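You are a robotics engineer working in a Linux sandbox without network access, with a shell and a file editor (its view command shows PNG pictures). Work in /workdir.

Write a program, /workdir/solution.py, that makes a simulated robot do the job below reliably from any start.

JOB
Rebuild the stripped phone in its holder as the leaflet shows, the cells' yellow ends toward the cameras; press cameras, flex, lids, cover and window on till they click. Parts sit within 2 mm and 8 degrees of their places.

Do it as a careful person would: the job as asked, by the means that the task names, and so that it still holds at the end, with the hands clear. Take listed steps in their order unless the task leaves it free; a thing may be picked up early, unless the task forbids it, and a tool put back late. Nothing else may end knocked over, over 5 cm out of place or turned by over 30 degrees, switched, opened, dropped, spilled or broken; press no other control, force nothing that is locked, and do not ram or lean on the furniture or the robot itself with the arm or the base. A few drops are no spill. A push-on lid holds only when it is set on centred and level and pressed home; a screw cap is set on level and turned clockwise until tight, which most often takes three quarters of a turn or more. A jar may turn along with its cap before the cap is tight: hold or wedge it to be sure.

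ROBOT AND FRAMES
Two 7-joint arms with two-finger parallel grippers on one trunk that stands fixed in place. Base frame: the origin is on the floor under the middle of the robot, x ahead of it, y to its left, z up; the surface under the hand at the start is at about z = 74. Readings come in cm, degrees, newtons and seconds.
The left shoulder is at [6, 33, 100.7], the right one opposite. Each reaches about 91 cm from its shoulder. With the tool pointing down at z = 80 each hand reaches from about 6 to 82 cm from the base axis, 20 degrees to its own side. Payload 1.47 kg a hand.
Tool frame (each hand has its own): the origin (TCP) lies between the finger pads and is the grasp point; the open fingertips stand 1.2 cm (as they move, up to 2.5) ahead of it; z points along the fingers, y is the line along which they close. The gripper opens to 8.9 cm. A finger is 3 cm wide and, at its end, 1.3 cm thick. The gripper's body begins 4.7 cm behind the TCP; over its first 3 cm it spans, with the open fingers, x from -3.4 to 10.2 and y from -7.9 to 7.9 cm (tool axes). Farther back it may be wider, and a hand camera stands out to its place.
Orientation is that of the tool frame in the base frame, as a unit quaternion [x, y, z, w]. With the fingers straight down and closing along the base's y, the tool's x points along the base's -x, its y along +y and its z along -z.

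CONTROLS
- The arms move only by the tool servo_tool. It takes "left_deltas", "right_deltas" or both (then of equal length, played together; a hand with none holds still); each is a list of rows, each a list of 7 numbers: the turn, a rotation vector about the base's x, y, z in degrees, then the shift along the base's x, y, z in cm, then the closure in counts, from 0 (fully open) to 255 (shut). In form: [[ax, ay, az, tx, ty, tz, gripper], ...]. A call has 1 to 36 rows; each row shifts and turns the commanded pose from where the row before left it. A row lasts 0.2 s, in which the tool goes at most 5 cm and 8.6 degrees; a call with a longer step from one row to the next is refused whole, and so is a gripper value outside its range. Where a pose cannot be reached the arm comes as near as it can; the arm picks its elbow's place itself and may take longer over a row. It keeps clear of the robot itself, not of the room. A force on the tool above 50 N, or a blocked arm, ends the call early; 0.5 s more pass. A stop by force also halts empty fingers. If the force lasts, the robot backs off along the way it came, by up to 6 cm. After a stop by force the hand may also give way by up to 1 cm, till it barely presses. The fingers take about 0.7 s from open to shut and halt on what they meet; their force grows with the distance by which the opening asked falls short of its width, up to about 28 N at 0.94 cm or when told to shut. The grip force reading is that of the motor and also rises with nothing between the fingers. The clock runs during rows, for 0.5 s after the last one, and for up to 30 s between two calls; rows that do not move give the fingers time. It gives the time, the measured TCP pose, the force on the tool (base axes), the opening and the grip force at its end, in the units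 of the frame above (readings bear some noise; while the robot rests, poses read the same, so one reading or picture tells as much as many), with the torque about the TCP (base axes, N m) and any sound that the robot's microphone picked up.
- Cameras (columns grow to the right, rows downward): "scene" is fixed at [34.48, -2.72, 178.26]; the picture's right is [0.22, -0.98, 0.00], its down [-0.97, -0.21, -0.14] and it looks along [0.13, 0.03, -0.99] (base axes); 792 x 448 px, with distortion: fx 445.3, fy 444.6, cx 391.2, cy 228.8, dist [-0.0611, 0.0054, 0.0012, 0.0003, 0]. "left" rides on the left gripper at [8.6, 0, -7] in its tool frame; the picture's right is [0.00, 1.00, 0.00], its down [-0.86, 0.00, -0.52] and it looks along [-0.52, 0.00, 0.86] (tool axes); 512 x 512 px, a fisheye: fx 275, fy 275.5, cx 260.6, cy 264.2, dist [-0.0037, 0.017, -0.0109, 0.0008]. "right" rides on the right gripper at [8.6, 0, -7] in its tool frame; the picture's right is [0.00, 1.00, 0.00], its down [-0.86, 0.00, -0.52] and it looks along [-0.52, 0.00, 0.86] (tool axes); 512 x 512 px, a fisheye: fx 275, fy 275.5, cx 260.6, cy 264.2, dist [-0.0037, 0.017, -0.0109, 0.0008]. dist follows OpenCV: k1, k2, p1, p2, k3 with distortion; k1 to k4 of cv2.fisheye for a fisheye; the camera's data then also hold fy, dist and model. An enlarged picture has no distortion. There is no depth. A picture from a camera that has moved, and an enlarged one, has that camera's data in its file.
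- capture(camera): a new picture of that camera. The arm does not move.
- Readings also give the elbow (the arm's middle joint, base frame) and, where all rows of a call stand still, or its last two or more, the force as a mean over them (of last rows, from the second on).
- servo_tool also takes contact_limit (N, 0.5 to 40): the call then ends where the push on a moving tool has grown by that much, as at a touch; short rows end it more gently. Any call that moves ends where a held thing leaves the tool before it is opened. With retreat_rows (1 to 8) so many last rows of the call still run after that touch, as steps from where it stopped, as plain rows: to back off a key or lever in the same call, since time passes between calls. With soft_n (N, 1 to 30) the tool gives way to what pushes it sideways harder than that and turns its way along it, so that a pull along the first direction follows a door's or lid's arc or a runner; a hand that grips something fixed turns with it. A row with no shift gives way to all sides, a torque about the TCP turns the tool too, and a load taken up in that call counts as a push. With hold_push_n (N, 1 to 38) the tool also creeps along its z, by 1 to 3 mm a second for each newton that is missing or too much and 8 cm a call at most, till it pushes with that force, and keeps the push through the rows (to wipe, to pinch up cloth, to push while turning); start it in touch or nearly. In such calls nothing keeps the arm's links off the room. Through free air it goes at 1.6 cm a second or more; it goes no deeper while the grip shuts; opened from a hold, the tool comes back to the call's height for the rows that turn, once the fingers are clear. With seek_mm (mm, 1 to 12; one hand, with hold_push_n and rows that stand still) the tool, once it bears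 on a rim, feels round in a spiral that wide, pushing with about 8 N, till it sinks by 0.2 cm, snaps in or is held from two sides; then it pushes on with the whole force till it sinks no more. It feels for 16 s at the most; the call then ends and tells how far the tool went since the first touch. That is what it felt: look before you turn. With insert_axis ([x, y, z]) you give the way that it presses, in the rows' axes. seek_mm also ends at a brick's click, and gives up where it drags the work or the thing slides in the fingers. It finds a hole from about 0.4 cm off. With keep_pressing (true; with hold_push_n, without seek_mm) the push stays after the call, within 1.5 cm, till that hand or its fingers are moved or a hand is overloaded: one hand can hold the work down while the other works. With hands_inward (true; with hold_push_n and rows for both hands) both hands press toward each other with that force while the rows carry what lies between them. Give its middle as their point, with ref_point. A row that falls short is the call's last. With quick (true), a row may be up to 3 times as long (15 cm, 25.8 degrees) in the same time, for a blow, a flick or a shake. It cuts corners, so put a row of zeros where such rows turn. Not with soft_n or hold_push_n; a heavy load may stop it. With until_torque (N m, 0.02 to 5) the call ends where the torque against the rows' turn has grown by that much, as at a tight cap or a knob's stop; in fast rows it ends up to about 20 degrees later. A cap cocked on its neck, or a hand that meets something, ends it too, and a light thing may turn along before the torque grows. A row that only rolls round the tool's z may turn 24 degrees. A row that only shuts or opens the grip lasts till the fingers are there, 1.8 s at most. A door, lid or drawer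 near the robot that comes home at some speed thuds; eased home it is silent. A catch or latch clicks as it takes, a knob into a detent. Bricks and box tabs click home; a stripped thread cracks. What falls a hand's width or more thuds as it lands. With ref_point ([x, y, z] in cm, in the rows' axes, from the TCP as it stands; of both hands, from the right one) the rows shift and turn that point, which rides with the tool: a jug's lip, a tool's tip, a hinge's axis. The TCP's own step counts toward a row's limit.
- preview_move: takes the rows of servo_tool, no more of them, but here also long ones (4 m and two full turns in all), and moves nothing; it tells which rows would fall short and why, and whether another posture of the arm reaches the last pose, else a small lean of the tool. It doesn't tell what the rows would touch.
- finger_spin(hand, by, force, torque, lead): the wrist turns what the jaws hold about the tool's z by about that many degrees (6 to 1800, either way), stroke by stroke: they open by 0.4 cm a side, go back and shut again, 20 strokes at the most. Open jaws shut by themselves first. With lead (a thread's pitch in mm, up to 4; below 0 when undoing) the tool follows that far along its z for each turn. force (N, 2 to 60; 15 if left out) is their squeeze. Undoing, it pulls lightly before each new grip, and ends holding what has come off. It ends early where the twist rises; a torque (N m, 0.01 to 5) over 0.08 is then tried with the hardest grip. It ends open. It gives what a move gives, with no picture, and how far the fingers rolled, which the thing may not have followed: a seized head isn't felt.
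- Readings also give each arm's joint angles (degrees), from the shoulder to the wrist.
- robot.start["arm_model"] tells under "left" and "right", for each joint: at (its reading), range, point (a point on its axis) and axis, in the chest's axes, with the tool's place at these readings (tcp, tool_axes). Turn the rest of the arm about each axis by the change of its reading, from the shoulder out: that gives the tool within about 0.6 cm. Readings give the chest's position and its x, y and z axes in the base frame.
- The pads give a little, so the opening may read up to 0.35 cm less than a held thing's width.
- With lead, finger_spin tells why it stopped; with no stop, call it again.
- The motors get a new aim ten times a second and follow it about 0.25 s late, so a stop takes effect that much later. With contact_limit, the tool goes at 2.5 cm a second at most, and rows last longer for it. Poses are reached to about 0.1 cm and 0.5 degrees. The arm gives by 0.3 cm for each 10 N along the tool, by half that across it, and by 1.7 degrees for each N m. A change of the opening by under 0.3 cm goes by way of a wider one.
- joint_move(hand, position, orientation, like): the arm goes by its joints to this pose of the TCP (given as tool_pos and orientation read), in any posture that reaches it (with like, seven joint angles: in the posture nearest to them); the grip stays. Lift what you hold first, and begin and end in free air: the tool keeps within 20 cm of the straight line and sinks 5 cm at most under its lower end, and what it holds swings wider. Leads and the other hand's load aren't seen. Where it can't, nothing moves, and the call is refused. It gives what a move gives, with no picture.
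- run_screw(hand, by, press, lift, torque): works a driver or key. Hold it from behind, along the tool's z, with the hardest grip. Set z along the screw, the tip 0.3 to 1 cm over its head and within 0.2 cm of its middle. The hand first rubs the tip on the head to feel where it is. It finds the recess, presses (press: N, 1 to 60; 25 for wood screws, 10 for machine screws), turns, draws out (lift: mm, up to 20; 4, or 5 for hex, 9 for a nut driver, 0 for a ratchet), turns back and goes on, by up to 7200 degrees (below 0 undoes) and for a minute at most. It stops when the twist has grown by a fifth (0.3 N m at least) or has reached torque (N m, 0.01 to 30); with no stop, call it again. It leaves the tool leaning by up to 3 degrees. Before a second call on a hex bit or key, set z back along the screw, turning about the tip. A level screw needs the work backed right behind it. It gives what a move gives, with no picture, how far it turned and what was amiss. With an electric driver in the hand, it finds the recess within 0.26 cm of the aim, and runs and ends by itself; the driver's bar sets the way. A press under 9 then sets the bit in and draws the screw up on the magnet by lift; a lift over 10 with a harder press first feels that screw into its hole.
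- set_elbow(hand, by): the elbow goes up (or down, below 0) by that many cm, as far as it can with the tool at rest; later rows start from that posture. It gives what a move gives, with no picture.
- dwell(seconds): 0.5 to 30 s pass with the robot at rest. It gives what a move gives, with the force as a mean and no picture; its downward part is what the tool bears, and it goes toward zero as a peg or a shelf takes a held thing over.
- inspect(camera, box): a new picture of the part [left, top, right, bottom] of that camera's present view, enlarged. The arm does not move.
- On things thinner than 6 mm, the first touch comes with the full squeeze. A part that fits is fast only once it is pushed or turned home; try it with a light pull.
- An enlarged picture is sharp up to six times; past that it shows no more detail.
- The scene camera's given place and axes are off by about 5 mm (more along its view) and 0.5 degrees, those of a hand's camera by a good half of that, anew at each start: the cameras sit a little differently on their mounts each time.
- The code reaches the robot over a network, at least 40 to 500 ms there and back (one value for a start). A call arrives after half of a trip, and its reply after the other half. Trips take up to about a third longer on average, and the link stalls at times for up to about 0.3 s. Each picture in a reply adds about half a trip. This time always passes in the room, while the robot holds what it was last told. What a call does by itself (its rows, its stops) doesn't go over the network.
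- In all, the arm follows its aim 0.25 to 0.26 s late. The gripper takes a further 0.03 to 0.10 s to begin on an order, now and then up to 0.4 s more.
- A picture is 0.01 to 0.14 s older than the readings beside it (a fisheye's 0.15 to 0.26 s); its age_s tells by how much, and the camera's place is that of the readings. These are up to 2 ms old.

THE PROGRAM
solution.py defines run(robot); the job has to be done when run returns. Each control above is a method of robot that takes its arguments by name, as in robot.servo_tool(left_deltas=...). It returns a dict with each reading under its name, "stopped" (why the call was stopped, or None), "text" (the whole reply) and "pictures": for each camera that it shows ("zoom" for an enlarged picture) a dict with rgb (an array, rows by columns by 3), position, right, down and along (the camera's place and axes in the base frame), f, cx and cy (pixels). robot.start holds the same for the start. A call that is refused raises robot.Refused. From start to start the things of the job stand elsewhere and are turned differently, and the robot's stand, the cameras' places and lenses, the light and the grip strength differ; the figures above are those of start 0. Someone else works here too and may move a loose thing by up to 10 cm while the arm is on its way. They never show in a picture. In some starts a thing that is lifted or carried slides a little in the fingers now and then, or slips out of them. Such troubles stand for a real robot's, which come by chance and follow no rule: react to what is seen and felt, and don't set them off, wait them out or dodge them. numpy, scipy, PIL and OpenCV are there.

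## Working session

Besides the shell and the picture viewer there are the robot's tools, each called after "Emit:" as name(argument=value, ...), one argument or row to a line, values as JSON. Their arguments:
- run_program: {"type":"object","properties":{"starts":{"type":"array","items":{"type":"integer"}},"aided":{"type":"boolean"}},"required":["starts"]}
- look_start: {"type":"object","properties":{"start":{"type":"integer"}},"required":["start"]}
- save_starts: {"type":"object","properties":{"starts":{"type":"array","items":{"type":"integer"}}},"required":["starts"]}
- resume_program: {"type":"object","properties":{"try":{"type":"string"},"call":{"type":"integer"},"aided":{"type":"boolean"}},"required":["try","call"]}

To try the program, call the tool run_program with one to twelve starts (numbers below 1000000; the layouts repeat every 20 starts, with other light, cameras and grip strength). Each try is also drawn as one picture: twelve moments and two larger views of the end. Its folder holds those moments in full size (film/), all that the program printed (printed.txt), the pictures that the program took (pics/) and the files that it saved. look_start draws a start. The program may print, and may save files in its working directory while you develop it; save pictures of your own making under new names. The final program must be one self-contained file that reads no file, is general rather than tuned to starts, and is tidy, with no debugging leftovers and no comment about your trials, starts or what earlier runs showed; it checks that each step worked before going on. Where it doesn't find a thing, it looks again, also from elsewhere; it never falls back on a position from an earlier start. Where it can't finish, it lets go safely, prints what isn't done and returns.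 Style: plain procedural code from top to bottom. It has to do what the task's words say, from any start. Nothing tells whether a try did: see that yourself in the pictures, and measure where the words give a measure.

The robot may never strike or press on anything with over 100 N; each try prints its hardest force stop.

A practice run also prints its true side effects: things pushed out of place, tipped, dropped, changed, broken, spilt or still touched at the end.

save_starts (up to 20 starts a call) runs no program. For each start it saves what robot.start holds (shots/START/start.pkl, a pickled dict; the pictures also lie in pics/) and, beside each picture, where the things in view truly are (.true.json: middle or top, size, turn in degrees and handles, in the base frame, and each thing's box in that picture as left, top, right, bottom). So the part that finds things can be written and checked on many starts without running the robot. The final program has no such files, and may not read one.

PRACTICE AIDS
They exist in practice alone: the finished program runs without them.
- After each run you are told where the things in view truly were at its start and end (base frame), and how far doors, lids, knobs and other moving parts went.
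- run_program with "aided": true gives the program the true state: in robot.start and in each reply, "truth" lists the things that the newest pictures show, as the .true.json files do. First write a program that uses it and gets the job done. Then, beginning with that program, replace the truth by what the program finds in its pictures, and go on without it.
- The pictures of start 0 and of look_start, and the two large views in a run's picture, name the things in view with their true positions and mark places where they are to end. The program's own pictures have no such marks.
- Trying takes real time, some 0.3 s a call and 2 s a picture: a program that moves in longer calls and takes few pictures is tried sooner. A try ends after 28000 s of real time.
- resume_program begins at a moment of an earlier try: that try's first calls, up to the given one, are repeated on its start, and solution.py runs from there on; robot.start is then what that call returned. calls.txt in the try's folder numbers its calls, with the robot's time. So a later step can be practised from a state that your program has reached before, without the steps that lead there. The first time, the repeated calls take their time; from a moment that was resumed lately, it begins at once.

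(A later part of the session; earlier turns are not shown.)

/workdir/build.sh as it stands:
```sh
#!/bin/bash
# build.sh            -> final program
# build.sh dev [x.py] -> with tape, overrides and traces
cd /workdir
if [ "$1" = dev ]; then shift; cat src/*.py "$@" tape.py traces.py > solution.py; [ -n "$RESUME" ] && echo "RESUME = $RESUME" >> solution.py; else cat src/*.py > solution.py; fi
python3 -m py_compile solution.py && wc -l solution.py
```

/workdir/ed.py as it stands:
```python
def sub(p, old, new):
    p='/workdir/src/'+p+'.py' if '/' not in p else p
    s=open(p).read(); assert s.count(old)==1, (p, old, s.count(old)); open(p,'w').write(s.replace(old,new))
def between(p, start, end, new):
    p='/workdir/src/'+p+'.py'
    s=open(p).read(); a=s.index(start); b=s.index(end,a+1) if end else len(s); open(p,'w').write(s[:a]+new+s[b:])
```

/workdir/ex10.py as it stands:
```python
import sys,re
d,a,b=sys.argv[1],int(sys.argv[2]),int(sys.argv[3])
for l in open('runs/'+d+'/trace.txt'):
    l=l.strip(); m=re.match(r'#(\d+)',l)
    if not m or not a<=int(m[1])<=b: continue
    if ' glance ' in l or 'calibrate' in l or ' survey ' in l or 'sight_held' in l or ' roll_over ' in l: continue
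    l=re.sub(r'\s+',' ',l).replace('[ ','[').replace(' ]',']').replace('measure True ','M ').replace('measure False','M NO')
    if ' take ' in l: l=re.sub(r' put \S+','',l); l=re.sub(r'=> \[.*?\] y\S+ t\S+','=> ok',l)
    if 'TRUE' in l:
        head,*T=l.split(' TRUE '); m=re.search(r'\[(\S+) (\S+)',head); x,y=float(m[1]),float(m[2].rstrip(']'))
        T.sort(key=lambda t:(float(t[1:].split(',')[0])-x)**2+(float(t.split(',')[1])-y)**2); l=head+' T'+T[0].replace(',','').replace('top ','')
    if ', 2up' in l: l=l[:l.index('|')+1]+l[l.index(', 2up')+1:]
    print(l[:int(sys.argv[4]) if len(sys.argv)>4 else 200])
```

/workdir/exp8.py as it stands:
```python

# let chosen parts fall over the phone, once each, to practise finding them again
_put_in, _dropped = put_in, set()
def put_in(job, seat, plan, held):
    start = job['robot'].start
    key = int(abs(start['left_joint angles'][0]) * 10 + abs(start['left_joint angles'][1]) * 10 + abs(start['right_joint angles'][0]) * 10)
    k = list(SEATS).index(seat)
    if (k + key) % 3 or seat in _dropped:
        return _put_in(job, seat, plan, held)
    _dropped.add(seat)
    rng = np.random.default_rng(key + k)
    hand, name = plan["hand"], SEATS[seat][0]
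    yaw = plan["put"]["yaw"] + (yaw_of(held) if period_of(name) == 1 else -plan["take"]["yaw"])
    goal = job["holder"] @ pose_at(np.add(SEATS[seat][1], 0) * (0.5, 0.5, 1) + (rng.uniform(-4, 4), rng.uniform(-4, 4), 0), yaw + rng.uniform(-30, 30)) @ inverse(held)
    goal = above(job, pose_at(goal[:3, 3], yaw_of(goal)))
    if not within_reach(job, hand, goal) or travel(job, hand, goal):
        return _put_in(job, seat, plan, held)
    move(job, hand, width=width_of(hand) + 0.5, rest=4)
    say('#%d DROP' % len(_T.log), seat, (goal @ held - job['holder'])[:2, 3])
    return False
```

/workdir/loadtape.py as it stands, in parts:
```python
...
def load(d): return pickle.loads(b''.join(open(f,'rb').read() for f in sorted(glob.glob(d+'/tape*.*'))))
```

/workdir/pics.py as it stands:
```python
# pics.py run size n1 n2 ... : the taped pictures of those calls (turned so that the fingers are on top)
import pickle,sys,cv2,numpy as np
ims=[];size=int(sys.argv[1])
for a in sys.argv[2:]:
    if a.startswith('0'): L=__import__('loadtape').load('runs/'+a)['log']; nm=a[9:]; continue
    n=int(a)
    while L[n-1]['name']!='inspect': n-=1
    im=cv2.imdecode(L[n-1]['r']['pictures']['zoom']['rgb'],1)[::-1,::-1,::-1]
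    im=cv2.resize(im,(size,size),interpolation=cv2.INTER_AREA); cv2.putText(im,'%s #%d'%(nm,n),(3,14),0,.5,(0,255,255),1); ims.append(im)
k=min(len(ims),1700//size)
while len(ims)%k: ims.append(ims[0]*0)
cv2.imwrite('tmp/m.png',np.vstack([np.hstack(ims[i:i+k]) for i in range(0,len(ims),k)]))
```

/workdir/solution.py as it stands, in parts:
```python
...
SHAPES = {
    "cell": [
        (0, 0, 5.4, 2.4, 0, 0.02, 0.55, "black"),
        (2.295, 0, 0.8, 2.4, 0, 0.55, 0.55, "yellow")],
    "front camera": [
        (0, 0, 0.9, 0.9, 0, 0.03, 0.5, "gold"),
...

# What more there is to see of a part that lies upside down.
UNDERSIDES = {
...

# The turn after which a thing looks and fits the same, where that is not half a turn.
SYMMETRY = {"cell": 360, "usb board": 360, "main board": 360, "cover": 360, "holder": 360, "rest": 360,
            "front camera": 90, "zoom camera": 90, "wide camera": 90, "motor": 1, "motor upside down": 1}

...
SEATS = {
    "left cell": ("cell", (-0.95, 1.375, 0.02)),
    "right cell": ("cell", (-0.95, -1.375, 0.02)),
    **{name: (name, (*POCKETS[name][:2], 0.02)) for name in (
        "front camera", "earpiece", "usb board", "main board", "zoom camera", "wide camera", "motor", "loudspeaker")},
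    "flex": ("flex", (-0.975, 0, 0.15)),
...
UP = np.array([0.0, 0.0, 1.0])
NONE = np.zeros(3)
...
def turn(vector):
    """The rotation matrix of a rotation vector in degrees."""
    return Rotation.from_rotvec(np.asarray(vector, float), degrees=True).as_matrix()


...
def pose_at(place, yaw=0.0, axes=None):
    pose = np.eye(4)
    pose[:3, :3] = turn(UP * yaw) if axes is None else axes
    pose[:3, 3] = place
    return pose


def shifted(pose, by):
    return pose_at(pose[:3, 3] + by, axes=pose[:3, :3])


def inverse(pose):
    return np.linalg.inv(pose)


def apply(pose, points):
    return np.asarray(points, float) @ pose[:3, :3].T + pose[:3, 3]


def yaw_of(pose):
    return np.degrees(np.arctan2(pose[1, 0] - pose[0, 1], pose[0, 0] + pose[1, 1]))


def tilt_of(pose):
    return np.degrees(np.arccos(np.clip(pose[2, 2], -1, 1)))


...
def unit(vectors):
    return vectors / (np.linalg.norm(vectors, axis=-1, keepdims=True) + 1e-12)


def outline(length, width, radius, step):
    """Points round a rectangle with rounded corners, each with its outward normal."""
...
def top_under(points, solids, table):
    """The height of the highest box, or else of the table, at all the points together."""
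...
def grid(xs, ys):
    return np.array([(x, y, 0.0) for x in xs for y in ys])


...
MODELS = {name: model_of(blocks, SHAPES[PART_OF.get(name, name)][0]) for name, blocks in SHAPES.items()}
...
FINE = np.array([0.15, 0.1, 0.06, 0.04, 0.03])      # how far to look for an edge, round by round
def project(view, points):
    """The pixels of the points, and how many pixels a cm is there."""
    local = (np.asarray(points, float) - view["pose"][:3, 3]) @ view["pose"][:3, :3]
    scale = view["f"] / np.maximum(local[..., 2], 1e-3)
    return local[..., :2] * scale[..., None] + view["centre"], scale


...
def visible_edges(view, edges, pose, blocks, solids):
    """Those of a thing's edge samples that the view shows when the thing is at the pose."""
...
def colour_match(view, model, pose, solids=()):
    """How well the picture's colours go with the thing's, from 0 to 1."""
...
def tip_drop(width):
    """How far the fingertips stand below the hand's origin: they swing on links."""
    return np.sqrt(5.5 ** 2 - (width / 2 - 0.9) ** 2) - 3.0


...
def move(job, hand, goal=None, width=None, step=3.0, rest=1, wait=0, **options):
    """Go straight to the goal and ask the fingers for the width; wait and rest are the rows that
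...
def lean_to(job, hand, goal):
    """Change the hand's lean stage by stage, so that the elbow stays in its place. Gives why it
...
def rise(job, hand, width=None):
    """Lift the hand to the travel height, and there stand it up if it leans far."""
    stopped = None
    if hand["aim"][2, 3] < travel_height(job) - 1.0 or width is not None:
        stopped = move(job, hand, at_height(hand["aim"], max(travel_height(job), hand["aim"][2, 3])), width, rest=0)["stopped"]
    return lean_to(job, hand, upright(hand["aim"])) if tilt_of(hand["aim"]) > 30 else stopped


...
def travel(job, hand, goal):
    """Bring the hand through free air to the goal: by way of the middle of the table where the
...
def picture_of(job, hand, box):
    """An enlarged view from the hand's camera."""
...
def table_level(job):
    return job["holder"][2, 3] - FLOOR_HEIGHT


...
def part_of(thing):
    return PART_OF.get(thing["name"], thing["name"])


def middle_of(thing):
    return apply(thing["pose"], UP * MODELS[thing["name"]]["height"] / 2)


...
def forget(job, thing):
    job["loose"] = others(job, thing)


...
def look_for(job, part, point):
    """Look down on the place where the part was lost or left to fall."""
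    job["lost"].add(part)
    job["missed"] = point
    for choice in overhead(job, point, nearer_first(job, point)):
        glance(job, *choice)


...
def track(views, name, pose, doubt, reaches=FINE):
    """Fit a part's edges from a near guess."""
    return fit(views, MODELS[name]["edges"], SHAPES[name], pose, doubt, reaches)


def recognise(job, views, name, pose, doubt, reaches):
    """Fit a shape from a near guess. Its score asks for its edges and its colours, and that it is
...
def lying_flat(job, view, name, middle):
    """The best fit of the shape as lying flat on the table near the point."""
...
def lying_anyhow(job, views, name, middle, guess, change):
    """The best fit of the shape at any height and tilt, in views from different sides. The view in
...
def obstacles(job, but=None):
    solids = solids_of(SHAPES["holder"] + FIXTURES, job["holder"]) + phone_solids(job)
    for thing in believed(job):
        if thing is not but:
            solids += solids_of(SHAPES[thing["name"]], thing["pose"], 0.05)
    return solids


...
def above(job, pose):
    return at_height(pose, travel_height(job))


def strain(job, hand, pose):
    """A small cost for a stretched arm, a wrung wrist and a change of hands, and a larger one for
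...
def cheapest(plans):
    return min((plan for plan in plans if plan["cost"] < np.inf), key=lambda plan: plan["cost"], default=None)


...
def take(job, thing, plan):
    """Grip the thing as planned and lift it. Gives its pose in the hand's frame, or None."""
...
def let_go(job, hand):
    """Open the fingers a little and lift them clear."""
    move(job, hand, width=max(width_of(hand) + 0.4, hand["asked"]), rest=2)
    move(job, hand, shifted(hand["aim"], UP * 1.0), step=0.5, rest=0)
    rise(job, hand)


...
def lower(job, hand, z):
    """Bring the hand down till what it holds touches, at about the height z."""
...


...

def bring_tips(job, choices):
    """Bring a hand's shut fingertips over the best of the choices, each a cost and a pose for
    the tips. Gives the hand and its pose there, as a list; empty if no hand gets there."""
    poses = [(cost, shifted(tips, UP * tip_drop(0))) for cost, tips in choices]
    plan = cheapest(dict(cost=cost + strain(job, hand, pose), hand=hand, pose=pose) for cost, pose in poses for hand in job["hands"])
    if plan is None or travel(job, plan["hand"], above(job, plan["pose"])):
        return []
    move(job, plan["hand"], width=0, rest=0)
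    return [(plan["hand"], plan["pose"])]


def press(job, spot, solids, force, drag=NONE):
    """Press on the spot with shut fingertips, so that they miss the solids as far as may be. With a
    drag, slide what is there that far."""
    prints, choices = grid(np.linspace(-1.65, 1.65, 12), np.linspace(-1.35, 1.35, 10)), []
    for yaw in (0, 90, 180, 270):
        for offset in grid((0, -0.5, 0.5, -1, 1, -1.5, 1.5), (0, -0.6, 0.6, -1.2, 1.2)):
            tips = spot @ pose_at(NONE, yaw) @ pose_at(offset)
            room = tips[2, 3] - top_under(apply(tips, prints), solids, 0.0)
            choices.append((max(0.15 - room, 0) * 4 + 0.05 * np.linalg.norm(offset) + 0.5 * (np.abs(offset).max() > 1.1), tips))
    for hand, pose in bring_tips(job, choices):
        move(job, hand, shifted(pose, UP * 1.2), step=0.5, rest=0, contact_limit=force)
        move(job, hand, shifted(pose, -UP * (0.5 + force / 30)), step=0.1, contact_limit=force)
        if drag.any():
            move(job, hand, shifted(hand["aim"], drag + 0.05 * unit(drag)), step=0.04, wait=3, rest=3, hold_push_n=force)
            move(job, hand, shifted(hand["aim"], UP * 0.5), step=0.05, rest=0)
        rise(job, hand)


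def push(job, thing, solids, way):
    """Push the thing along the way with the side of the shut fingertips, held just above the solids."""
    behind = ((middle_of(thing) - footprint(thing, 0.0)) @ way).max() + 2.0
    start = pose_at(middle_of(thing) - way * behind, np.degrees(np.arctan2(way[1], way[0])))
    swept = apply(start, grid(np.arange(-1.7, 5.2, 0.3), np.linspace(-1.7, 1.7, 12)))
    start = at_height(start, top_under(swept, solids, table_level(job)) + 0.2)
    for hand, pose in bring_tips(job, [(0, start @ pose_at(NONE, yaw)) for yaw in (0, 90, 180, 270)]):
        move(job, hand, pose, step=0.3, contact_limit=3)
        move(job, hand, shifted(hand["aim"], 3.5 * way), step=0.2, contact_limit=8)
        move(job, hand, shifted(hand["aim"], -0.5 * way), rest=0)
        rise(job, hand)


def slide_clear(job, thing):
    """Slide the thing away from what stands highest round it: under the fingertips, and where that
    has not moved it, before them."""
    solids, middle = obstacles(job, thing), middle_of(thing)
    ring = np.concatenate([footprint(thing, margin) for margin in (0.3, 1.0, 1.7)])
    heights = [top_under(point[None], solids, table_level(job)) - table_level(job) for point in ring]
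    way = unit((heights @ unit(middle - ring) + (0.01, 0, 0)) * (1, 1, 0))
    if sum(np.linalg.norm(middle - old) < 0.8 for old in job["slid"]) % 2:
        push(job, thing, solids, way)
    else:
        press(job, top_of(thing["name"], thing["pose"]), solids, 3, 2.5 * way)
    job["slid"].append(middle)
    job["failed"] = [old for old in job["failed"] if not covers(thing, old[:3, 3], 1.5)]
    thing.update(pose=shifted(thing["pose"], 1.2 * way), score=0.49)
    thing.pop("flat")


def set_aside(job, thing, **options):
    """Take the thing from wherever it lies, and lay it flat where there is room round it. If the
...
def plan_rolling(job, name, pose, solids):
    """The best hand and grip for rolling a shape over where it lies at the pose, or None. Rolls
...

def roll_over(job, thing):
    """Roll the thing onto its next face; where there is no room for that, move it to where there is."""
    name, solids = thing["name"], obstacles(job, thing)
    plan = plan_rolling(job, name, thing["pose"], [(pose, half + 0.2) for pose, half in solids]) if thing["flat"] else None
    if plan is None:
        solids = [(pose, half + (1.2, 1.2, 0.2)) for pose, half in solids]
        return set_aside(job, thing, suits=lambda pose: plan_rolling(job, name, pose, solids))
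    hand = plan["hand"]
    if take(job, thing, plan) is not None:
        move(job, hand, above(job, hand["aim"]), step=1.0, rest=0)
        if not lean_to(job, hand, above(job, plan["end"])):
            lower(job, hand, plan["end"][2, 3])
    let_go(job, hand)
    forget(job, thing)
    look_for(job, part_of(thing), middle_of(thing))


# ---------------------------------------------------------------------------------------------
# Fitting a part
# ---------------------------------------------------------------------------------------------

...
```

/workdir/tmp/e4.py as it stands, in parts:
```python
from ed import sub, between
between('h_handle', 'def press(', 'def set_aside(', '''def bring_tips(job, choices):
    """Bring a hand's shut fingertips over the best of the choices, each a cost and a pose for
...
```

View /workdir/tmp/m.png

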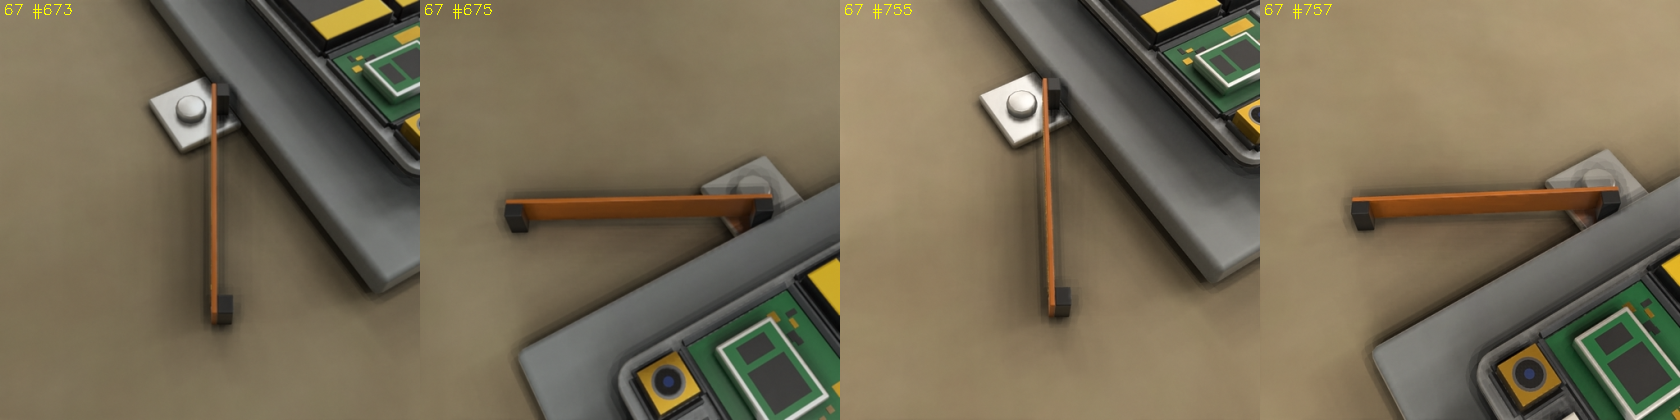

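```bash
cd /workdir && cat tape.py; cat src/c_geometry.py
```

```text
# ======== development only: logging, tracing, replay ========
import pickle as _pk, time as _tm, os as _os, glob as _gl, json as _js, sys as _sy
np.set_printoptions(precision=2, suppress=True, linewidth=220)
_OUT = []
def say(*a):
    _OUT.append(' '.join(str(x) for x in a))
def P(p):
    return None if p is None else '%s y%.1f t%.1f' % (p[:3, 3].round(2), yaw_of(p), tilt_of(p))
class EndOfTape(Exception): pass
class Tape:
    def __init__(s, robot, old=None, upto=None):
        s.robot, s.log, s.old = robot, [], None
        if old:
            D = _pk.loads(b''.join(open(f, 'rb').read() for f in sorted(_gl.glob(old + '/tape*.*')))); s.old = D['log'][:upto]; s.start = D['start']
        else:
            s.start = robot.start
        s.Refused = robot.Refused if robot else ValueError
    def __getattr__(s, name):
        def call(**kw):
            n = len(s.log)
            if s.old is not None and n < len(s.old):
                e = s.old[n]
                if e['name'] != name: raise EndOfTape('diverged at %d: %s for %s' % (n, name, e['name']))
                s.log.append(e); r = dict(e['r'])
                if 'refused' in r: raise s.Refused(r['refused'])
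                r['pictures'] = {k: dict(p, rgb=cv2.imdecode(p['rgb'], 1)) for k, p in r['pictures'].items()}
            else:
                if s.robot is None: raise EndOfTape('end')
                try: r = getattr(s.robot, name)(**kw)
                except s.Refused as x:
                    s.log.append(dict(name=name, kw=kw, r=dict(refused=str(x)))); say('   #%d REFUSED' % (n + 1), name, str(x)[:100], kw.get('hand'), np.round(kw.get('position', 0), 1), np.round(kw.get('like', 0))); raise
                keep = dict(r, pictures={k: dict(p, rgb=cv2.imencode('.jpg' if _JPG else '.png', p['rgb'], [cv2.IMWRITE_JPEG_QUALITY, 98])[1]) for k, p in r.get('pictures', {}).items()})
                s.log.append(dict(name=name, kw=kw, r=keep))
            extra = [l for l in r['text'].split('\n') if not l.startswith(('t:', 'left_', 'right_', 'chest')) and 'joints allow a turn' not in l and ' so far: ' not in l and not l.startswith('head pan')]
            extra = [l.replace('the force on the tool changed by as much as was asked; the commanded pose now lies on the row\'s line, as far along as the tool got', 'TOUCH').replace(' (right hand)', '').replace(' (left hand)', '') for l in extra]
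            if extra and name != 'inspect' and extra[-1].split(': ')[-1] != 'TOUCH' or 'heard' in r['text']: say('   #%d' % (n + 1), name, ' | '.join(extra)[:260])
            if 't' in r: s.last = r
            return r
        return call
_JPG = False
def trace(name, show):
    f = globals()[name]
    def g(*a, **k):
        r = f(*a, **k)
        try: say('#%d %s' % (len(_T.log), name), show(r, *a))
        except Exception as x: say(name, 'trace error', repr(x))
        return r
    globals()[name] = g
def main(robot, old=None, upto=None):
    global _T
    _T = Tape(robot, old, upto); t0 = _tm.process_time()
    try: _run(_T)
    except EndOfTape as x:
        import traceback; say('END', x, [f.name for f in traceback.extract_tb(x.__traceback__)][2:])
    except Exception:
        import traceback; say(traceback.format_exc()); print(traceback.format_exc()[-600:])
    say('cpu %.0f calls %d t %.0f' % (_tm.process_time() - t0, len(_T.log), _T.last['t']))
    if robot is not None:
        st = dict(_T.start, pictures={k: dict(p, rgb=p['rgb'] if k != 'scene' else None) for k, p in _T.start['pictures'].items()})
        blob = _pk.dumps(dict(log=_T.log, start=st)); [open('tape%02d.bin' % (i // 30000000), 'wb').write(blob[i:i + 30000000]) for i in range(0, len(blob), 30000000)]; open('trace.txt', 'w').write('\n'.join(_OUT) + '\n'); print(_OUT[-1])
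_run = run
RESUME = None
def run(robot):
    main(robot, *(RESUME or ()))
# ---------------------------------------------------------------------------------------------
# Geometry
# ---------------------------------------------------------------------------------------------

def turn(vector):
    """The rotation matrix of a rotation vector in degrees."""
    return Rotation.from_rotvec(np.asarray(vector, float), degrees=True).as_matrix()


def turn_of(matrix):
    return Rotation.from_matrix(matrix[:3, :3]).as_rotvec(degrees=True)


def pose_at(place, yaw=0.0, axes=None):
    pose = np.eye(4)
    pose[:3, :3] = turn(UP * yaw) if axes is None else axes
    pose[:3, 3] = place
    return pose


def shifted(pose, by):
    return pose_at(pose[:3, 3] + by, axes=pose[:3, :3])


def inverse(pose):
    return np.linalg.inv(pose)


def apply(pose, points):
    return np.asarray(points, float) @ pose[:3, :3].T + pose[:3, 3]


def yaw_of(pose):
    return np.degrees(np.arctan2(pose[1, 0] - pose[0, 1], pose[0, 0] + pose[1, 1]))


def tilt_of(pose):
    return np.degrees(np.arccos(np.clip(pose[2, 2], -1, 1)))


def wrap(angle, period=360.0):
    return (angle + period / 2) % period - period / 2


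def unit(vectors):
    return vectors / (np.linalg.norm(vectors, axis=-1, keepdims=True) + 1e-12)


def outline(length, width, radius, step):
    """Points round a rectangle with rounded corners, each with its outward normal."""
    for k in range(4):
        out = turn(UP * 90 * k)[:, 0]
        along = np.cross(UP, out)
        reach, run = (length / 2, width / 2 - radius) if k % 2 == 0 else (width / 2, length / 2 - radius)
        count = int(round(2 * run / step))
        for i in range(count):
            yield out * reach + along * run * ((2 * i + 1) / count - 1), out
        count = int(round(radius * np.pi / 2 / step))
        for i in range(count):
            normal = turn(UP * 90 * (i + 0.5) / count) @ out
            yield out * (reach - radius) + along * run + normal * radius, normal


def depth_in(block, points):
    """How far each point lies inside the block's outline; below zero outside it."""
    x, y, length, width, radius = block[:5]
    over = np.abs(np.asarray(points)[..., :2] - (x, y)) - (length / 2 - radius, width / 2 - radius)
    return radius - np.linalg.norm(np.maximum(over, 0), axis=-1) - np.minimum(over.max(-1), 0)


def edges_of(blocks, step):
    """Samples of a shape's edges, as an array [sample, field, xyz]. The fields: the point, its
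    tangent, its outward normal, a face that must look toward the camera for the edge to show, one
    that must look away, and the change of colour outward where that is known."""
    rows = []
    for index, (x, y, length, width, radius, foot, top, colour) in enumerate(blocks):
        middle = np.array([x, y, 0.0])
        for point, out in outline(length, width, radius, min(step, max(length, width) / 3)):
            point, along = point + middle, np.cross(UP, out)
            under = [b for b in blocks[:index] if depth_in(b, point + 0.02 * out) > 0]
            change = NONE
            if foot == top and not under:
                continue
            if foot == top and colour and {colour, under[-1][7]} & {"black", "glass", "green", "blue"}:
                change = unit(np.subtract(COLOURS[under[-1][7]][0], COLOURS[colour][0]))
            rows.append([point + UP * top, along, out, UP, NONE, change])
            if top - foot > 0.2:
                rows.append([point + UP * foot, along, out, out, NONE, NONE])
        if top - foot > 0.2 and radius == 0:
            for sx, sy in ((1, 1), (1, -1), (-1, 1), (-1, -1)):
                a, b = np.array([sx, 0.0, 0.0]), np.array([0.0, sy, 0.0])
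                corner = middle + a * length / 2 + b * width / 2
                for z in np.arange(foot + step / 2, top, step):
                    rows.append([corner + UP * z, UP, b, a, b, NONE])
                    rows.append([corner + UP * z, UP, a, b, a, NONE])
    return np.array(rows)


def wall_edges(pocket):
    """Where the dark walls of an empty pocket meet its bright floor, seen from any side."""
    x, y, length, width = pocket
    darker = -unit(np.ones(3))
    rows = []
    for point, out in outline(length, width, 0, 0.2):
        along = np.cross(UP, out)
        if abs(point @ along) > abs(along @ (length, width, 0)) / 2 - 0.15:
            continue
        point = point + (x, y, 0)
        lead = UP * WALL_LEAD - out * (WALL_TOP - WALL_UPRIGHT)
        rows.append([point, along, out, -out, NONE, darker])
        rows.append([point + UP * WALL_UPRIGHT, along, out, lead, -out, darker])
        rows.append([point + UP * WALL_TOP + out * WALL_LEAD, along, out, UP, lead, darker])
    return np.array(rows)


def moved_edges(edges, pose):
    edges = edges.copy()
    edges[:, :5] = edges[:, :5] @ pose[:3, :3].T
    edges[:, 0] += pose[:3, 3]
    return edges


def solids_of(blocks, pose, grow=0.0):
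    """The blocks that have a height, as boxes: each a pose and half sizes."""
    return [(pose @ pose_at((x, y, (foot + top) / 2)),
             np.array([length - 0.6 * radius, width - 0.6 * radius, top - foot]) / 2 + grow)
            for x, y, length, width, radius, foot, top, _ in blocks if top > foot]


def passage(solid, points, rays):
    """Where the ray from each point enters the box and where it leaves, in lengths of the ray."""
    pose, half = solid
    start, rays = (points - pose[:3, 3]) @ pose[:3, :3], rays @ pose[:3, :3] + 1e-9
    low, high = (-half - start) / rays, (half - start) / rays
    return np.minimum(low, high).max(-1), np.maximum(low, high).min(-1)


def hidden(points, eye, solids):
    """Which of the points lie behind one of the boxes as seen from the eye."""
    behind = np.zeros(len(points), bool)
    for solid in solids:
        enter, leave = passage(solid, points, eye - points)
        behind |= np.maximum(enter, 0) < leave
    return behind


def top_under(points, solids, table):
    """The height of the highest box, or else of the table, at all the points together."""
    points = points * (1, 1, 0)
    middle = points.mean(0)
    spread_, top = np.linalg.norm(points - middle, axis=1).max(), table
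    for pose, half in solids:
        if np.linalg.norm(pose[:2, 3] - middle[:2]) < spread_ + np.linalg.norm(half):
            enter, leave = passage((pose, half), points, UP)
            top = leave[enter < leave].max(initial=top)
    return top


def grid(xs, ys):
    return np.array([(x, y, 0.0) for x in xs for y in ys])


def spots_of(blocks, size):
    """Points well inside the patches of a shape's upper side, and the colour of each."""
    points, colours = [], []
    for index, block in enumerate(blocks):
        x, y, length, width, _, _, top, colour = block
        share = np.linspace(-0.5, 0.5, 25)
        grid = np.array([(x + a * length, y + b * width, top) for a in share for b in share])
        over = [other for k, other in enumerate(blocks) if (other[6], k) > (top, index)]
        room = np.min([depth_in(block, grid)] + [-depth_in(other, grid) for other in over], axis=0)
        grid = grid[room >= min(0.75 * room.max(), size / 12)]
        if colour in (None, "ring") or room.max() < (0.045 if index else 0):
            continue
        chosen = [grid[0]]
        while len(chosen) < 20:
            gaps = np.linalg.norm(grid[:, None] - chosen, axis=2).min(1)
            if gaps.max() < size / 10:
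                break
            chosen.append(grid[gaps.argmax()])
        points += chosen
        colours += [list(COLOURS).index(colour)] * len(chosen)
    return np.array(points), np.array(colours)


def model_of(blocks, body):
    """What the search needs of a shape, sampled as finely as suits the upright body."""
    size = min(np.sqrt(body[2] * body[3]), 5.0)
    points, colours = spots_of(blocks, size)
    return dict(blocks=blocks, size=size, radius=np.hypot(*blocks[0][2:4]) / 2,
                height=max(b[6] for b in blocks), edges=edges_of(blocks, min(size / 10, 0.3)),
                spots=points, colours=colours)


def wheel_edges(thickness, diameter):
    """The edges of a disc that stands on its rim."""
    face = edges_of([(0, 0, diameter, diameter, diameter / 2, -thickness / 2, thickness / 2, None)], 0.11)
    rows = [[out * diameter / 2 + UP * z, UP, out, turn(UP * way) @ out, turn(-UP * way) @ out, NONE]
            for out in turn(np.arange(0, 360, 20)[:, None] * UP)[:, 0] for way in (10, -10) for z in (-0.15, -0.05, 0.05, 0.15)]
    edges = np.concatenate([face, moved_edges(face, pose_at(NONE, axes=turn((180, 0, 0)))), rows])
    return moved_edges(edges, pose_at(UP * diameter / 2, axes=turn((0, 90, 0))))


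def period_of(name):
    return SYMMETRY.get(name, 180)


def turned_shape(blocks, axes):
    """The solid blocks of a shape as they stand once it is turned onto another face."""
    solid = [block for block in blocks if block[6] > block[5]]
    middles = np.array([(x, y, (foot + top) / 2) for x, y, _, _, _, foot, top, _ in solid]) @ axes.T
    sizes = np.abs(np.array([(length, width, top - foot) for _, _, length, width, _, foot, top, _ in solid]) @ axes.T)
    middles -= (*middles[0, :2], (middles - sizes / 2)[:, 2].min())
    return [(x, y, length, width, block[4] * round(abs(axes[2, 2])), z - height / 2, z + height / 2, block[7])
            for block, (x, y, z), (length, width, height) in zip(solid, middles.round(3), sizes.round(3))]


def fallen_shapes(part):
    """The shapes of a part as it may lie after a fall, by their names."""
    shapes = {part + " upside down": turned_shape(SHAPES[part], turn((180, 0, 0))) + UNDERSIDES.get(part, [])}
    for yaw, face in ((0, "end"), (90, "side"))[period_of(part) <= 90:]:
        shapes[f"{part} on its {face}"] = turned_shape(SHAPES[part], turn((0, -90, 0)) @ turn(UP * yaw))
    return {name: blocks for name, blocks in shapes.items() if blocks[0][6] < 2.5}


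FALLEN = {part: fallen_shapes(part) for part, _ in SEATS.values()}
SHAPES.update(shape for shapes in FALLEN.values() for shape in shapes.items())
PART_OF = {name: part for part, shapes in FALLEN.items() for name in (part, *shapes)}
MODELS = {name: model_of(blocks, SHAPES[PART_OF.get(name, name)][0]) for name, blocks in SHAPES.items()}
MODELS["motor on its side"]["edges"] = wheel_edges(*SHAPES["motor on its side"][0][2:4])
WALLS = {seat: wall_edges(pocket) for seat, pocket in POCKETS.items()}
FLOOR_EDGES = edges_of(SHAPES["holder"][3:], 0.15)
HOLDER_EDGES = np.concatenate([edges_of(SHAPES["holder"][:3], 0.5), FLOOR_EDGES])
MODELS["holder"]["edges"] = np.concatenate([MODELS["holder"]["edges"], *WALLS.values()])
```

```bash
cd /workdir && cat > tmp/e1.py <<'EOF'
from ed import *
between('b_shapes','# What more there is to see of a part that lies upside down.','# The turn after which','''# What more there is to see of a part that has fallen over.
UNDERSIDES = {
    "flex upside down": [(x, 0, 0.55, 0.9, 0, 0.05, 0.5, "black") for x in (-3.425, 3.425)],
    "flex on its side": [(0.25, y, 0.45, 0.55, 0, 0.05, 0.95, "black") for y in (-3.425, 3.425)],
    "speaker lid upside down": [(0, 0, 1.94, 1.44, 0, 0.4, 0.4, "silver")],
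    "copper lid upside down": [(0, 0, 1.44, 1.94, 0, 0.435, 0.435, "copper")],
    "cover upside down": [(0, 0, 12.48, 5.58, 0.3, 0.92, 0.92, "teal")],
}

''')
sub('b_shapes','''"motor": 1, "motor upside down": 1}''','''"motor": 1, "motor upside down": 1,
            "flex on its side": 360}''')
sub('c_geometry','''turn((180, 0, 0))) + UNDERSIDES.get(part, [])}''','''turn((180, 0, 0)))}''')
sub('c_geometry','''return {name: blocks for name, blocks in shapes.items() if''','''return {name: blocks + UNDERSIDES.get(name, []) for name, blocks in shapes.items() if''')
between('h_handle','def bring_tips(','def slide_clear(','''def bring_tips(job, choices):
    """Bring a hand's shut fingertips over the best of the choices, each a cost and a pose for the
    tips. Gives that choice with its hand and the hand's pose, as a list; empty if no hand gets there."""
    plans = [dict(choice, hand=hand, pose=shifted(choice["tips"], UP * tip_drop(0))) for choice in choices for hand in job["hands"]]
    plan = cheapest(dict(plan, cost=plan["cost"] + strain(job, plan["hand"], plan["pose"])) for plan in plans)
    if plan is None or travel(job, plan["hand"], above(job, plan["pose"])):
        return []
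    move(job, plan["hand"], width=0, rest=0)
    return [plan]


def press(job, spot, solids, force, drag=NONE):
    """Press on the spot with shut fingertips, so that they miss the solids as far as may be. With a
    drag, slide what is there that far."""
    prints, choices = grid(np.linspace(-1.65, 1.65, 12), np.linspace(-1.35, 1.35, 10)), []
    for yaw in (0, 90, 180, 270):
        for offset in grid((0, -0.5, 0.5, -1, 1, -1.5, 1.5), (0, -0.6, 0.6, -1.2, 1.2)):
            tips = spot @ pose_at(NONE, yaw) @ pose_at(offset)
            room = tips[2, 3] - top_under(apply(tips, prints), solids, 0.0)
            cost = max(0.15 - room, 0) * 4 + 0.05 * np.linalg.norm(offset) + 0.5 * (np.abs(offset).max() > 1.1)
            choices.append(dict(cost=cost, tips=tips))
    for plan in bring_tips(job, choices):
        hand = plan["hand"]
        move(job, hand, shifted(plan["pose"], UP * 1.2), step=0.5, rest=0, contact_limit=force)
        move(job, hand, shifted(plan["pose"], -UP * (0.5 + force / 30)), step=0.1, contact_limit=force)
        if drag.any():
            move(job, hand, shifted(hand["aim"], drag + 0.05 * unit(drag)), step=0.04, wait=3, rest=3, hold_push_n=force)
            move(job, hand, shifted(hand["aim"], UP * 0.5), step=0.05, rest=0)
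        rise(job, hand)


def push(job, thing, solids, way):
    """Push the thing by its upper edge with the side of the shut fingertips, as nearly along the
    way as lets them pass over the solids."""
    _, _, length, width, radius, _, top, _ = SHAPES[thing["name"]][0]
    rim = apply(thing["pose"], [point + UP * top for point, _ in outline(length, width, radius, 0.3)])
    swept, choices = grid(np.arange(-1.7, 5.2, 0.3), np.linspace(-1.7, 1.7, 12)), []
    for veer in range(-90, 91, 30):
        lane = pose_at(middle_of(thing) * (1, 1, 0), np.degrees(np.arctan2(way[1], way[0])) + veer)
        ahead, across, heights = apply(inverse(lane), rim).T
        for aside in (0, across.min(), across.max()):
            first = np.where(np.abs(across - 0.8 * aside) < 1.3, ahead, np.inf).argmin()
            tips = lane @ pose_at((ahead[first] - 2.0, 0.8 * aside, heights[first] - 0.35))
            lift = max(top_under(apply(tips, swept), solids, table_level(job)) + 0.2 - tips[2, 3], 0)
            cost = 4 * lift + abs(veer) / 150 + 0.1 * bool(aside)
            choices += [dict(cost=cost, tips=tips @ pose_at(UP * lift, yaw), way=lane[:3, 0]) for yaw in (0, 90, 180, 270)]
    for plan in bring_tips(job, choices):
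        hand = plan["hand"]
        move(job, hand, plan["pose"], step=0.3, contact_limit=3)
        move(job, hand, shifted(hand["aim"], 3.5 * plan["way"]), step=0.2, contact_limit=8)
        move(job, hand, shifted(hand["aim"], -0.5 * plan["way"]), rest=0)
        rise(job, hand)


''')
between('h_handle','def roll_over(',None,'''def roll_over(job, thing):
    """Roll the thing onto its next face; where there is no room for that, move it to where there
    is. What is too long to be held by its ends is pushed over."""
    name, solids = thing["name"], obstacles(job, thing)
    plan = plan_rolling(job, name, thing["pose"], [(pose, half + 0.2) for pose, half in solids]) if thing["flat"] else None
    if plan:
        hand = plan["hand"]
        if take(job, thing, plan) is not None:
            move(job, hand, above(job, hand["aim"]), step=1.0, rest=0)
            if not lean_to(job, hand, above(job, plan["end"])):
                lower(job, hand, plan["end"][2, 3])
        let_go(job, hand)
    elif SHAPES[name][0][3] > 6 and thing["flat"]:
        push(job, thing, solids, thing["pose"][:3, 0])
    else:
        solids = [(pose, half + (1.2, 1.2, 0.2)) for pose, half in solids]
        return set_aside(job, thing, suits=lambda pose: SHAPES[name][0][3] > 6 or plan_rolling(job, name, pose, solids))
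    forget(job, thing)
    look_for(job, part_of(thing), middle_of(thing))
''')
EOF
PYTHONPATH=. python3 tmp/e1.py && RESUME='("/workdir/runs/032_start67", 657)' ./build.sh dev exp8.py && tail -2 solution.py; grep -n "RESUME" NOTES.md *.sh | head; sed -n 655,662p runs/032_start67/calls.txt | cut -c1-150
```

```text
2171 solution.py
trace('slide_clear', lambda r, job, thing: TH(thing))
RESUME = ("/workdir/runs/032_start67", 657)
build.sh:5:if [ "$1" = dev ]; then shift; cat src/*.py "$@" tape.py traces.py > solution.py; [ -n "$RESUME" ] && echo "RESUME = $RESUME" >> solution.py; else cat src/*.py > solution.py; fi
655 1303.7 s servo_tool
656 1305.3 s servo_tool
657 1305.6 s inspect
658 1307.2 s servo_tool
659 1308.3 s servo_tool
660 1309.8 s joint_move
661 1310.1 s inspect
662 1312.3 s joint_move
```

```bash
cd /workdir && RESUME='("/workdir/runs/032_start67", 644)' ./build.sh dev exp8.py
```

```text
2171 solution.py
```

Emit:
resume_program(
  try="032_start67",
  call=644,
  aided=true,
)

```text
start 67: the program ran to its end; ended at 1599 s after 133 calls; force stops 0; side effects: none; picture: runs/034_start67/film.png
truly, at the start (base frame, cm): battery cell middle [31.5, -31.3, 74.3], turned -97.0 degrees; battery cell middle [47.8, 10.5, 74.3], turned 113.0 degrees; earpiece middle [28.3, 6.6, 74.3], turned 168.0 degrees; main board middle [32.0, 20.9, 74.3], turned 14.0 degrees; usb board middle [46.1, -20.1, 74.3], turned -136.0 degrees; loudspeaker middle [37.2, -25.2, 74.3], turned -57.0 degrees; vibration motor middle [27.5, -38.7, 74.3], turned 33.0 degrees; front camera middle [31.5, 13.5, 74.3], turned 98.0 degrees; wide camera middle [59.1, 3.0, 74.4], turned 103.0 degrees; zoom camera middle [51.7, 4.4, 74.4], turned -133.0 degrees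; flex bridge middle [58.5, -23.4, 74.3], turned -155.0 degrees; copper shield lid middle [51.0, -21.3, 74.2], turned 18.0 degrees; speaker lid middle [59.5, 14.7, 74.2], turned 139.0 degrees; teal back cover middle [44.8, -37.4, 74.5], turned -134.0 degrees; camera window middle [31.7, -6.2, 75.4], turned 134.0 degrees; thumb nut middle [53.0, 27.7, 74.8], turned 90.0 degrees
truly, at the end (base frame, cm): battery cell middle [37.6, -8.6, 76.9], turned -90.0 degrees; battery cell middle [38.9, -17.2, 74.6], turned -74.0 degrees; earpiece middle [44.1, -10.2, 76.9], turned -90.0 degrees; main board middle [42.0, -11.0, 76.9], turned -90.0 degrees; usb board middle [36.1, -11.4, 76.9], turned -79.0 degrees; loudspeaker middle [33.4, -11.8, 76.9], turned -90.0 degrees; vibration motor middle [33.3, -8.0, 76.9], turned 53.0 degrees; front camera middle [44.1, -12.0, 76.9], turned 90.0 degrees; wide camera middle [43.8, -8.2, 77.0], turned 180.0 degrees; zoom camera middle [42.1, -8.2, 77.0], turned -180.0 degrees; flex bridge middle [40.6, -15.2, 74.7], turned 178.0 degrees; copper shield lid middle [51.0, -21.3, 74.2], turned 18.0 degrees; speaker lid middle [59.5, 14.7, 74.2], turned 139.0 degrees; teal back cover middle [33.5, -40.0, 74.5], turned -130.0 degrees; camera window middle [32.5, -3.7, 74.2], turned 90.0 degrees; laminating mould middle [33.0, 52.5, 76.6], turned -90.0 degrees
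Stopped: the flex could not be fitted. Not done: flex, speaker lid, copper lid, cover, window
cpu 243 calls 777 t 1599
```

```bash
cd /workdir && python3 ex10.py 034_start67 620 780 200; python3 pics.py 420 034_start67 646 650 652 670
```

```text
#622 take flex right take 180 off 0.00 w 1.0 room 0.55/0.13 depth 0.45 gap 0.32 lean 0 slant 0 => ok w 1.00 depth 0.52
#626 DROP flex [2.62 -3.44]
#628 look_for flex [41.11 -13.47 81.63]: flex upside down 0.70 [41.3 -16.9] z0.1 T[41.3 -16.9 74.6] 75.30 y-23 t174
#630 changed_patches [(121, [-0.0, -4.7], [0.9, 0.4])]
#636 M flex upside down [41.31 -16.99 74.24] y156.4 t7.1 raised | 2up 0.75 z-0.3 t6, 2down 0.79 z0.2 t7, 2side 0.35 z0.2 t34 T[41.3 -16.9 74.6] 75.30 y-23 t174
#644 press [5.99 -8.33] 3 drag [1.71 -1.83 0.] clicks 0
#644 slide_clear flex upside down 0.49 [42.2 -17.9]
#646 changed_patches [(6206, [-1.7, -1.1], [7.8, 4.0]), (586, [0.8, -4.6], [6.2, 0.5])]
#652 M NO flex [36.38 -11.18 77.2] y167.4 t0.0 raised | 2up 0.01 z3.6 t1, 2down 0.14 z4.7 t33, 2side 0.12 z5.0 t7 T[40.6 -15.2 74.7] 75.50 y268 t90
#657 M NO flex [40.22 -14.68 75.08] y178.9 t0.0 raised | 2up 0.09 z0.3 t41, 2down 0.32 z0.8 t38, 2side 0.41 z0.1 t6 T[40.6 -15.2 74.7] 75.50 y268 t90
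#666 M NO flex on its side [40.7 -15.22 73.83] y-91.1 t2.1 raised | 2up 0.23 z0.5 t37, 2down 0.38 z0.6 t36, 2side 0.43 z0.3 t31 T[40.6 -15.2 74.7] 75.50 y268 t90
#679 M NO flex [39.12 -18.54 74.03] y0.0 t0.0 raised | 2up 0.00 z0.4 t48, 2down 0.04 z-0.0 t41, 2side 0.54 z0.3 t4 T[40.6 -15.2 74.7] 75.50 y268 t90
#697 M NO flex [38.93 -18.43 74.03] y0.0 t0.0 raised | 2up 0.04 z-0.1 t28, 2down 0.15 z0.3 t36, 2side 0.46 z0.2 t7 T[40.6 -15.2 74.7] 75.50 y268 t90
#755 M cover [44.87 -37.51 74.03] y-44.1 t0.0 flat | up 0.94 z0.1 t0 T[44.8 -37.4 74.5] 75.00 y-44 t0
#764 take cover right take 180 off 0.00 w 5.9 room 0.95/0.00 depth 0.60 gap 0.00 lean 0 slant 0 => ok w 5.93 depth 0.68
#771 lay_down cover [33.49 -40.04 81.63] y140.0 t0.0
```

View /workdir/runs/034_start67/film.png

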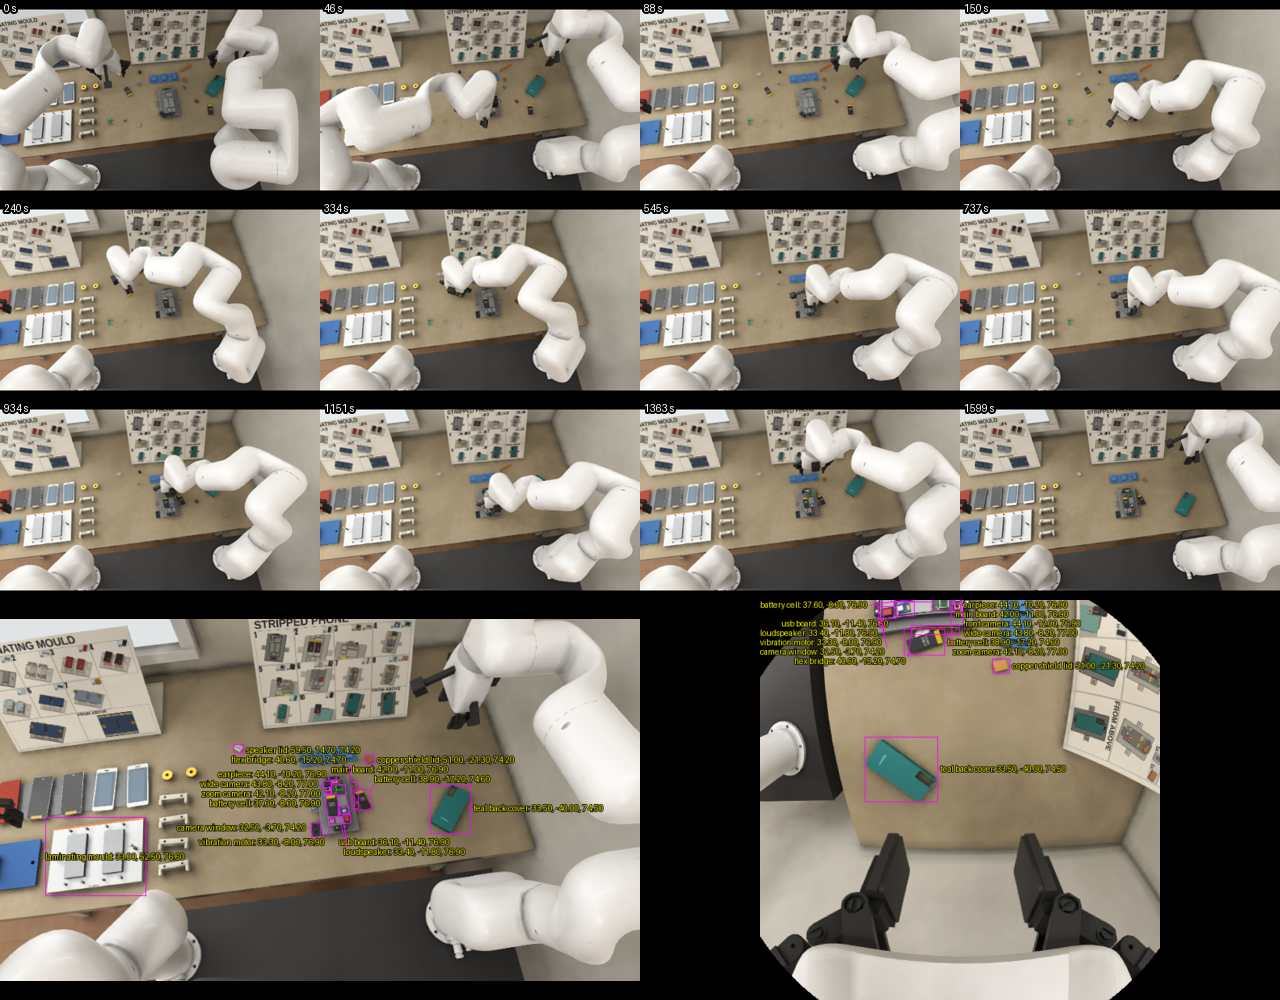

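```bash
cd /workdir && cat > va.py <<'EOF'
# views_at(dir, [n...]) -> job (after prepare) and views of those inspect calls, using the current src
import sys,pickle,glob,os,time,numpy as np,cv2,loadtape
exec(''.join(open(f).read() for f in sorted(glob.glob('/workdir/src/*.py'))))
np.set_printoptions(precision=2,suppress=True,linewidth=200)
def views_at(d,ns):
    D=loadtape.load('runs/'+d); log=D['log']; f='tmp/job_%s.pkl'%d
    if not os.path.exists(f):
        G={}; exec(compile(open('runs/'+d+'/solution.py').read(),'s','exec'),G)
        def stop(job): G['JOB']=job; raise G['EndOfTape']('x')
        G['spread_out']=stop; G['main'](None,'runs/'+d,None)
        pickle.dump(dict(G['JOB'],robot=None),open(f,'wb'))
    job=pickle.load(open(f,'rb')); V=[]
    for n in ns:
        while log[n-1]['name']!='inspect': n-=1
        e=log[n-1]; hand=[h for h in job['hands'] if h['name']==e['kw']['camera']][0]
        hand['reading']=[x['r'] for x in log[:n-1] if x['name']!='inspect' and 't' in x['r']][-1]
        class R:
            def inspect(s,**k): return dict(pictures={k:dict(p,rgb=cv2.imdecode(p['rgb'],1)) for k,p in e['r']['pictures'].items()})
        job['robot']=R(); V.append(dict(picture_of(job,hand,(0,0,1,1)),truth=e['r'].get('truth')))
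    return job,V
def draw(items,size=420):
    ims=[]
    for v,shapes in items:
        im=v['rgb'].clip(0,255).astype('u1')[...,::-1].copy()
        for (name,p),c in zip(shapes,((0,255,0),(0,0,255),(255,0,0))):
            m=MODELS[name]
            for x,y in project(v,apply(p,visible_edges(v,m['edges'],p,m['blocks'],())[:,0]))[0]: cv2.circle(im,(int(x),int(y)),1,c,-1)
        ims.append(cv2.resize(im[::-1,::-1],(size,size),interpolation=cv2.INTER_AREA))
    k=min(4,len(ims))
    while len(ims)%k: ims.append(ims[0]*0)
    cv2.imwrite('tmp/m.png',np.vstack([np.hstack(ims[i:i+k]) for i in range(0,len(ims),k)]))
EOF
cat > t58.py <<'EOF'
from va import *
items=[]
name='flex on its side'
for d,ns,T,yaw in (('032_start67',(673,675),(41.9,-16.9,74.7),61),('032_start67',(755,757),(41.9,-16.9,74.7),61),('034_start67',(664,666),(40.6,-15.2,74.7),268)):
    job,V=views_at(d,ns); job['lost']={'flex'}; job['filled']=list(SEATS)[:10]
    model=MODELS[name]; reaches, doubt = FINE[:3] * max(1, model["size"] / 2.5), (1, 1, 1, 15, 15, 20)
    R=[recognise(job,V,name,pose_at(np.array(T)-UP*.5,yaw+a)@pose_at((dx,0,0)),doubt,(0.3,*reaches)) for a in (0,180) for dx in(-.2,0)]
    p,s=max(R,key=lambda r:r[1]); print('truth start',round(s,2),p[:3,3],tilt_of(p),[round(track([v],name,p,np.full(6,.01),(0.05,))[1],2) for v in V],[round(colour_match(v,model,p),2) for v in V])
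    g,_=lying_flat(job,V[0],name,np.array(T)); q,s=lying_anyhow(job,V,name,np.array(T),g,None); print(' search',round(s,2),q[:3,3],tilt_of(q),yaw_of(q),yaw_of(p))
    items+=[(v,[(name,p),(name,q)]) for v in V]
draw(items[:2]+items[4:],420)
EOF
export OMP_NUM_THREADS=1; time python3 t58.py
```

```text
truth start 0.62 [ 41.78 -17.    74.24] 6.0513927456121595 [np.float64(0.67), np.float64(0.57)] [np.float64(0.61), np.float64(0.4)]
 search 0.62 [ 41.78 -17.    74.24] 6.047445330353958 60.57065635675868 60.56844219856613
truth start 0.67 [ 41.75 -17.03  74.08] 4.386875049089319 [np.float64(0.67), np.float64(0.65)] [np.float64(0.33), np.float64(0.51)]
 search 0.64 [ 41.75 -17.03  74.09] 4.6176716167274545 60.27237129996724 60.25670846966396
truth start 0.61 [ 40.57 -15.34  74.32] 12.96687395371878 [np.float64(0.57), np.float64(0.65)] [np.float64(0.51), np.float64(0.66)]
 search 0.59 [ 40.52 -15.34  74.32] 13.182409460695673 -91.12756151916255 -91.04574279977874
real	1m7.118s
user	0m58.004s
sys	0m8.961s
```

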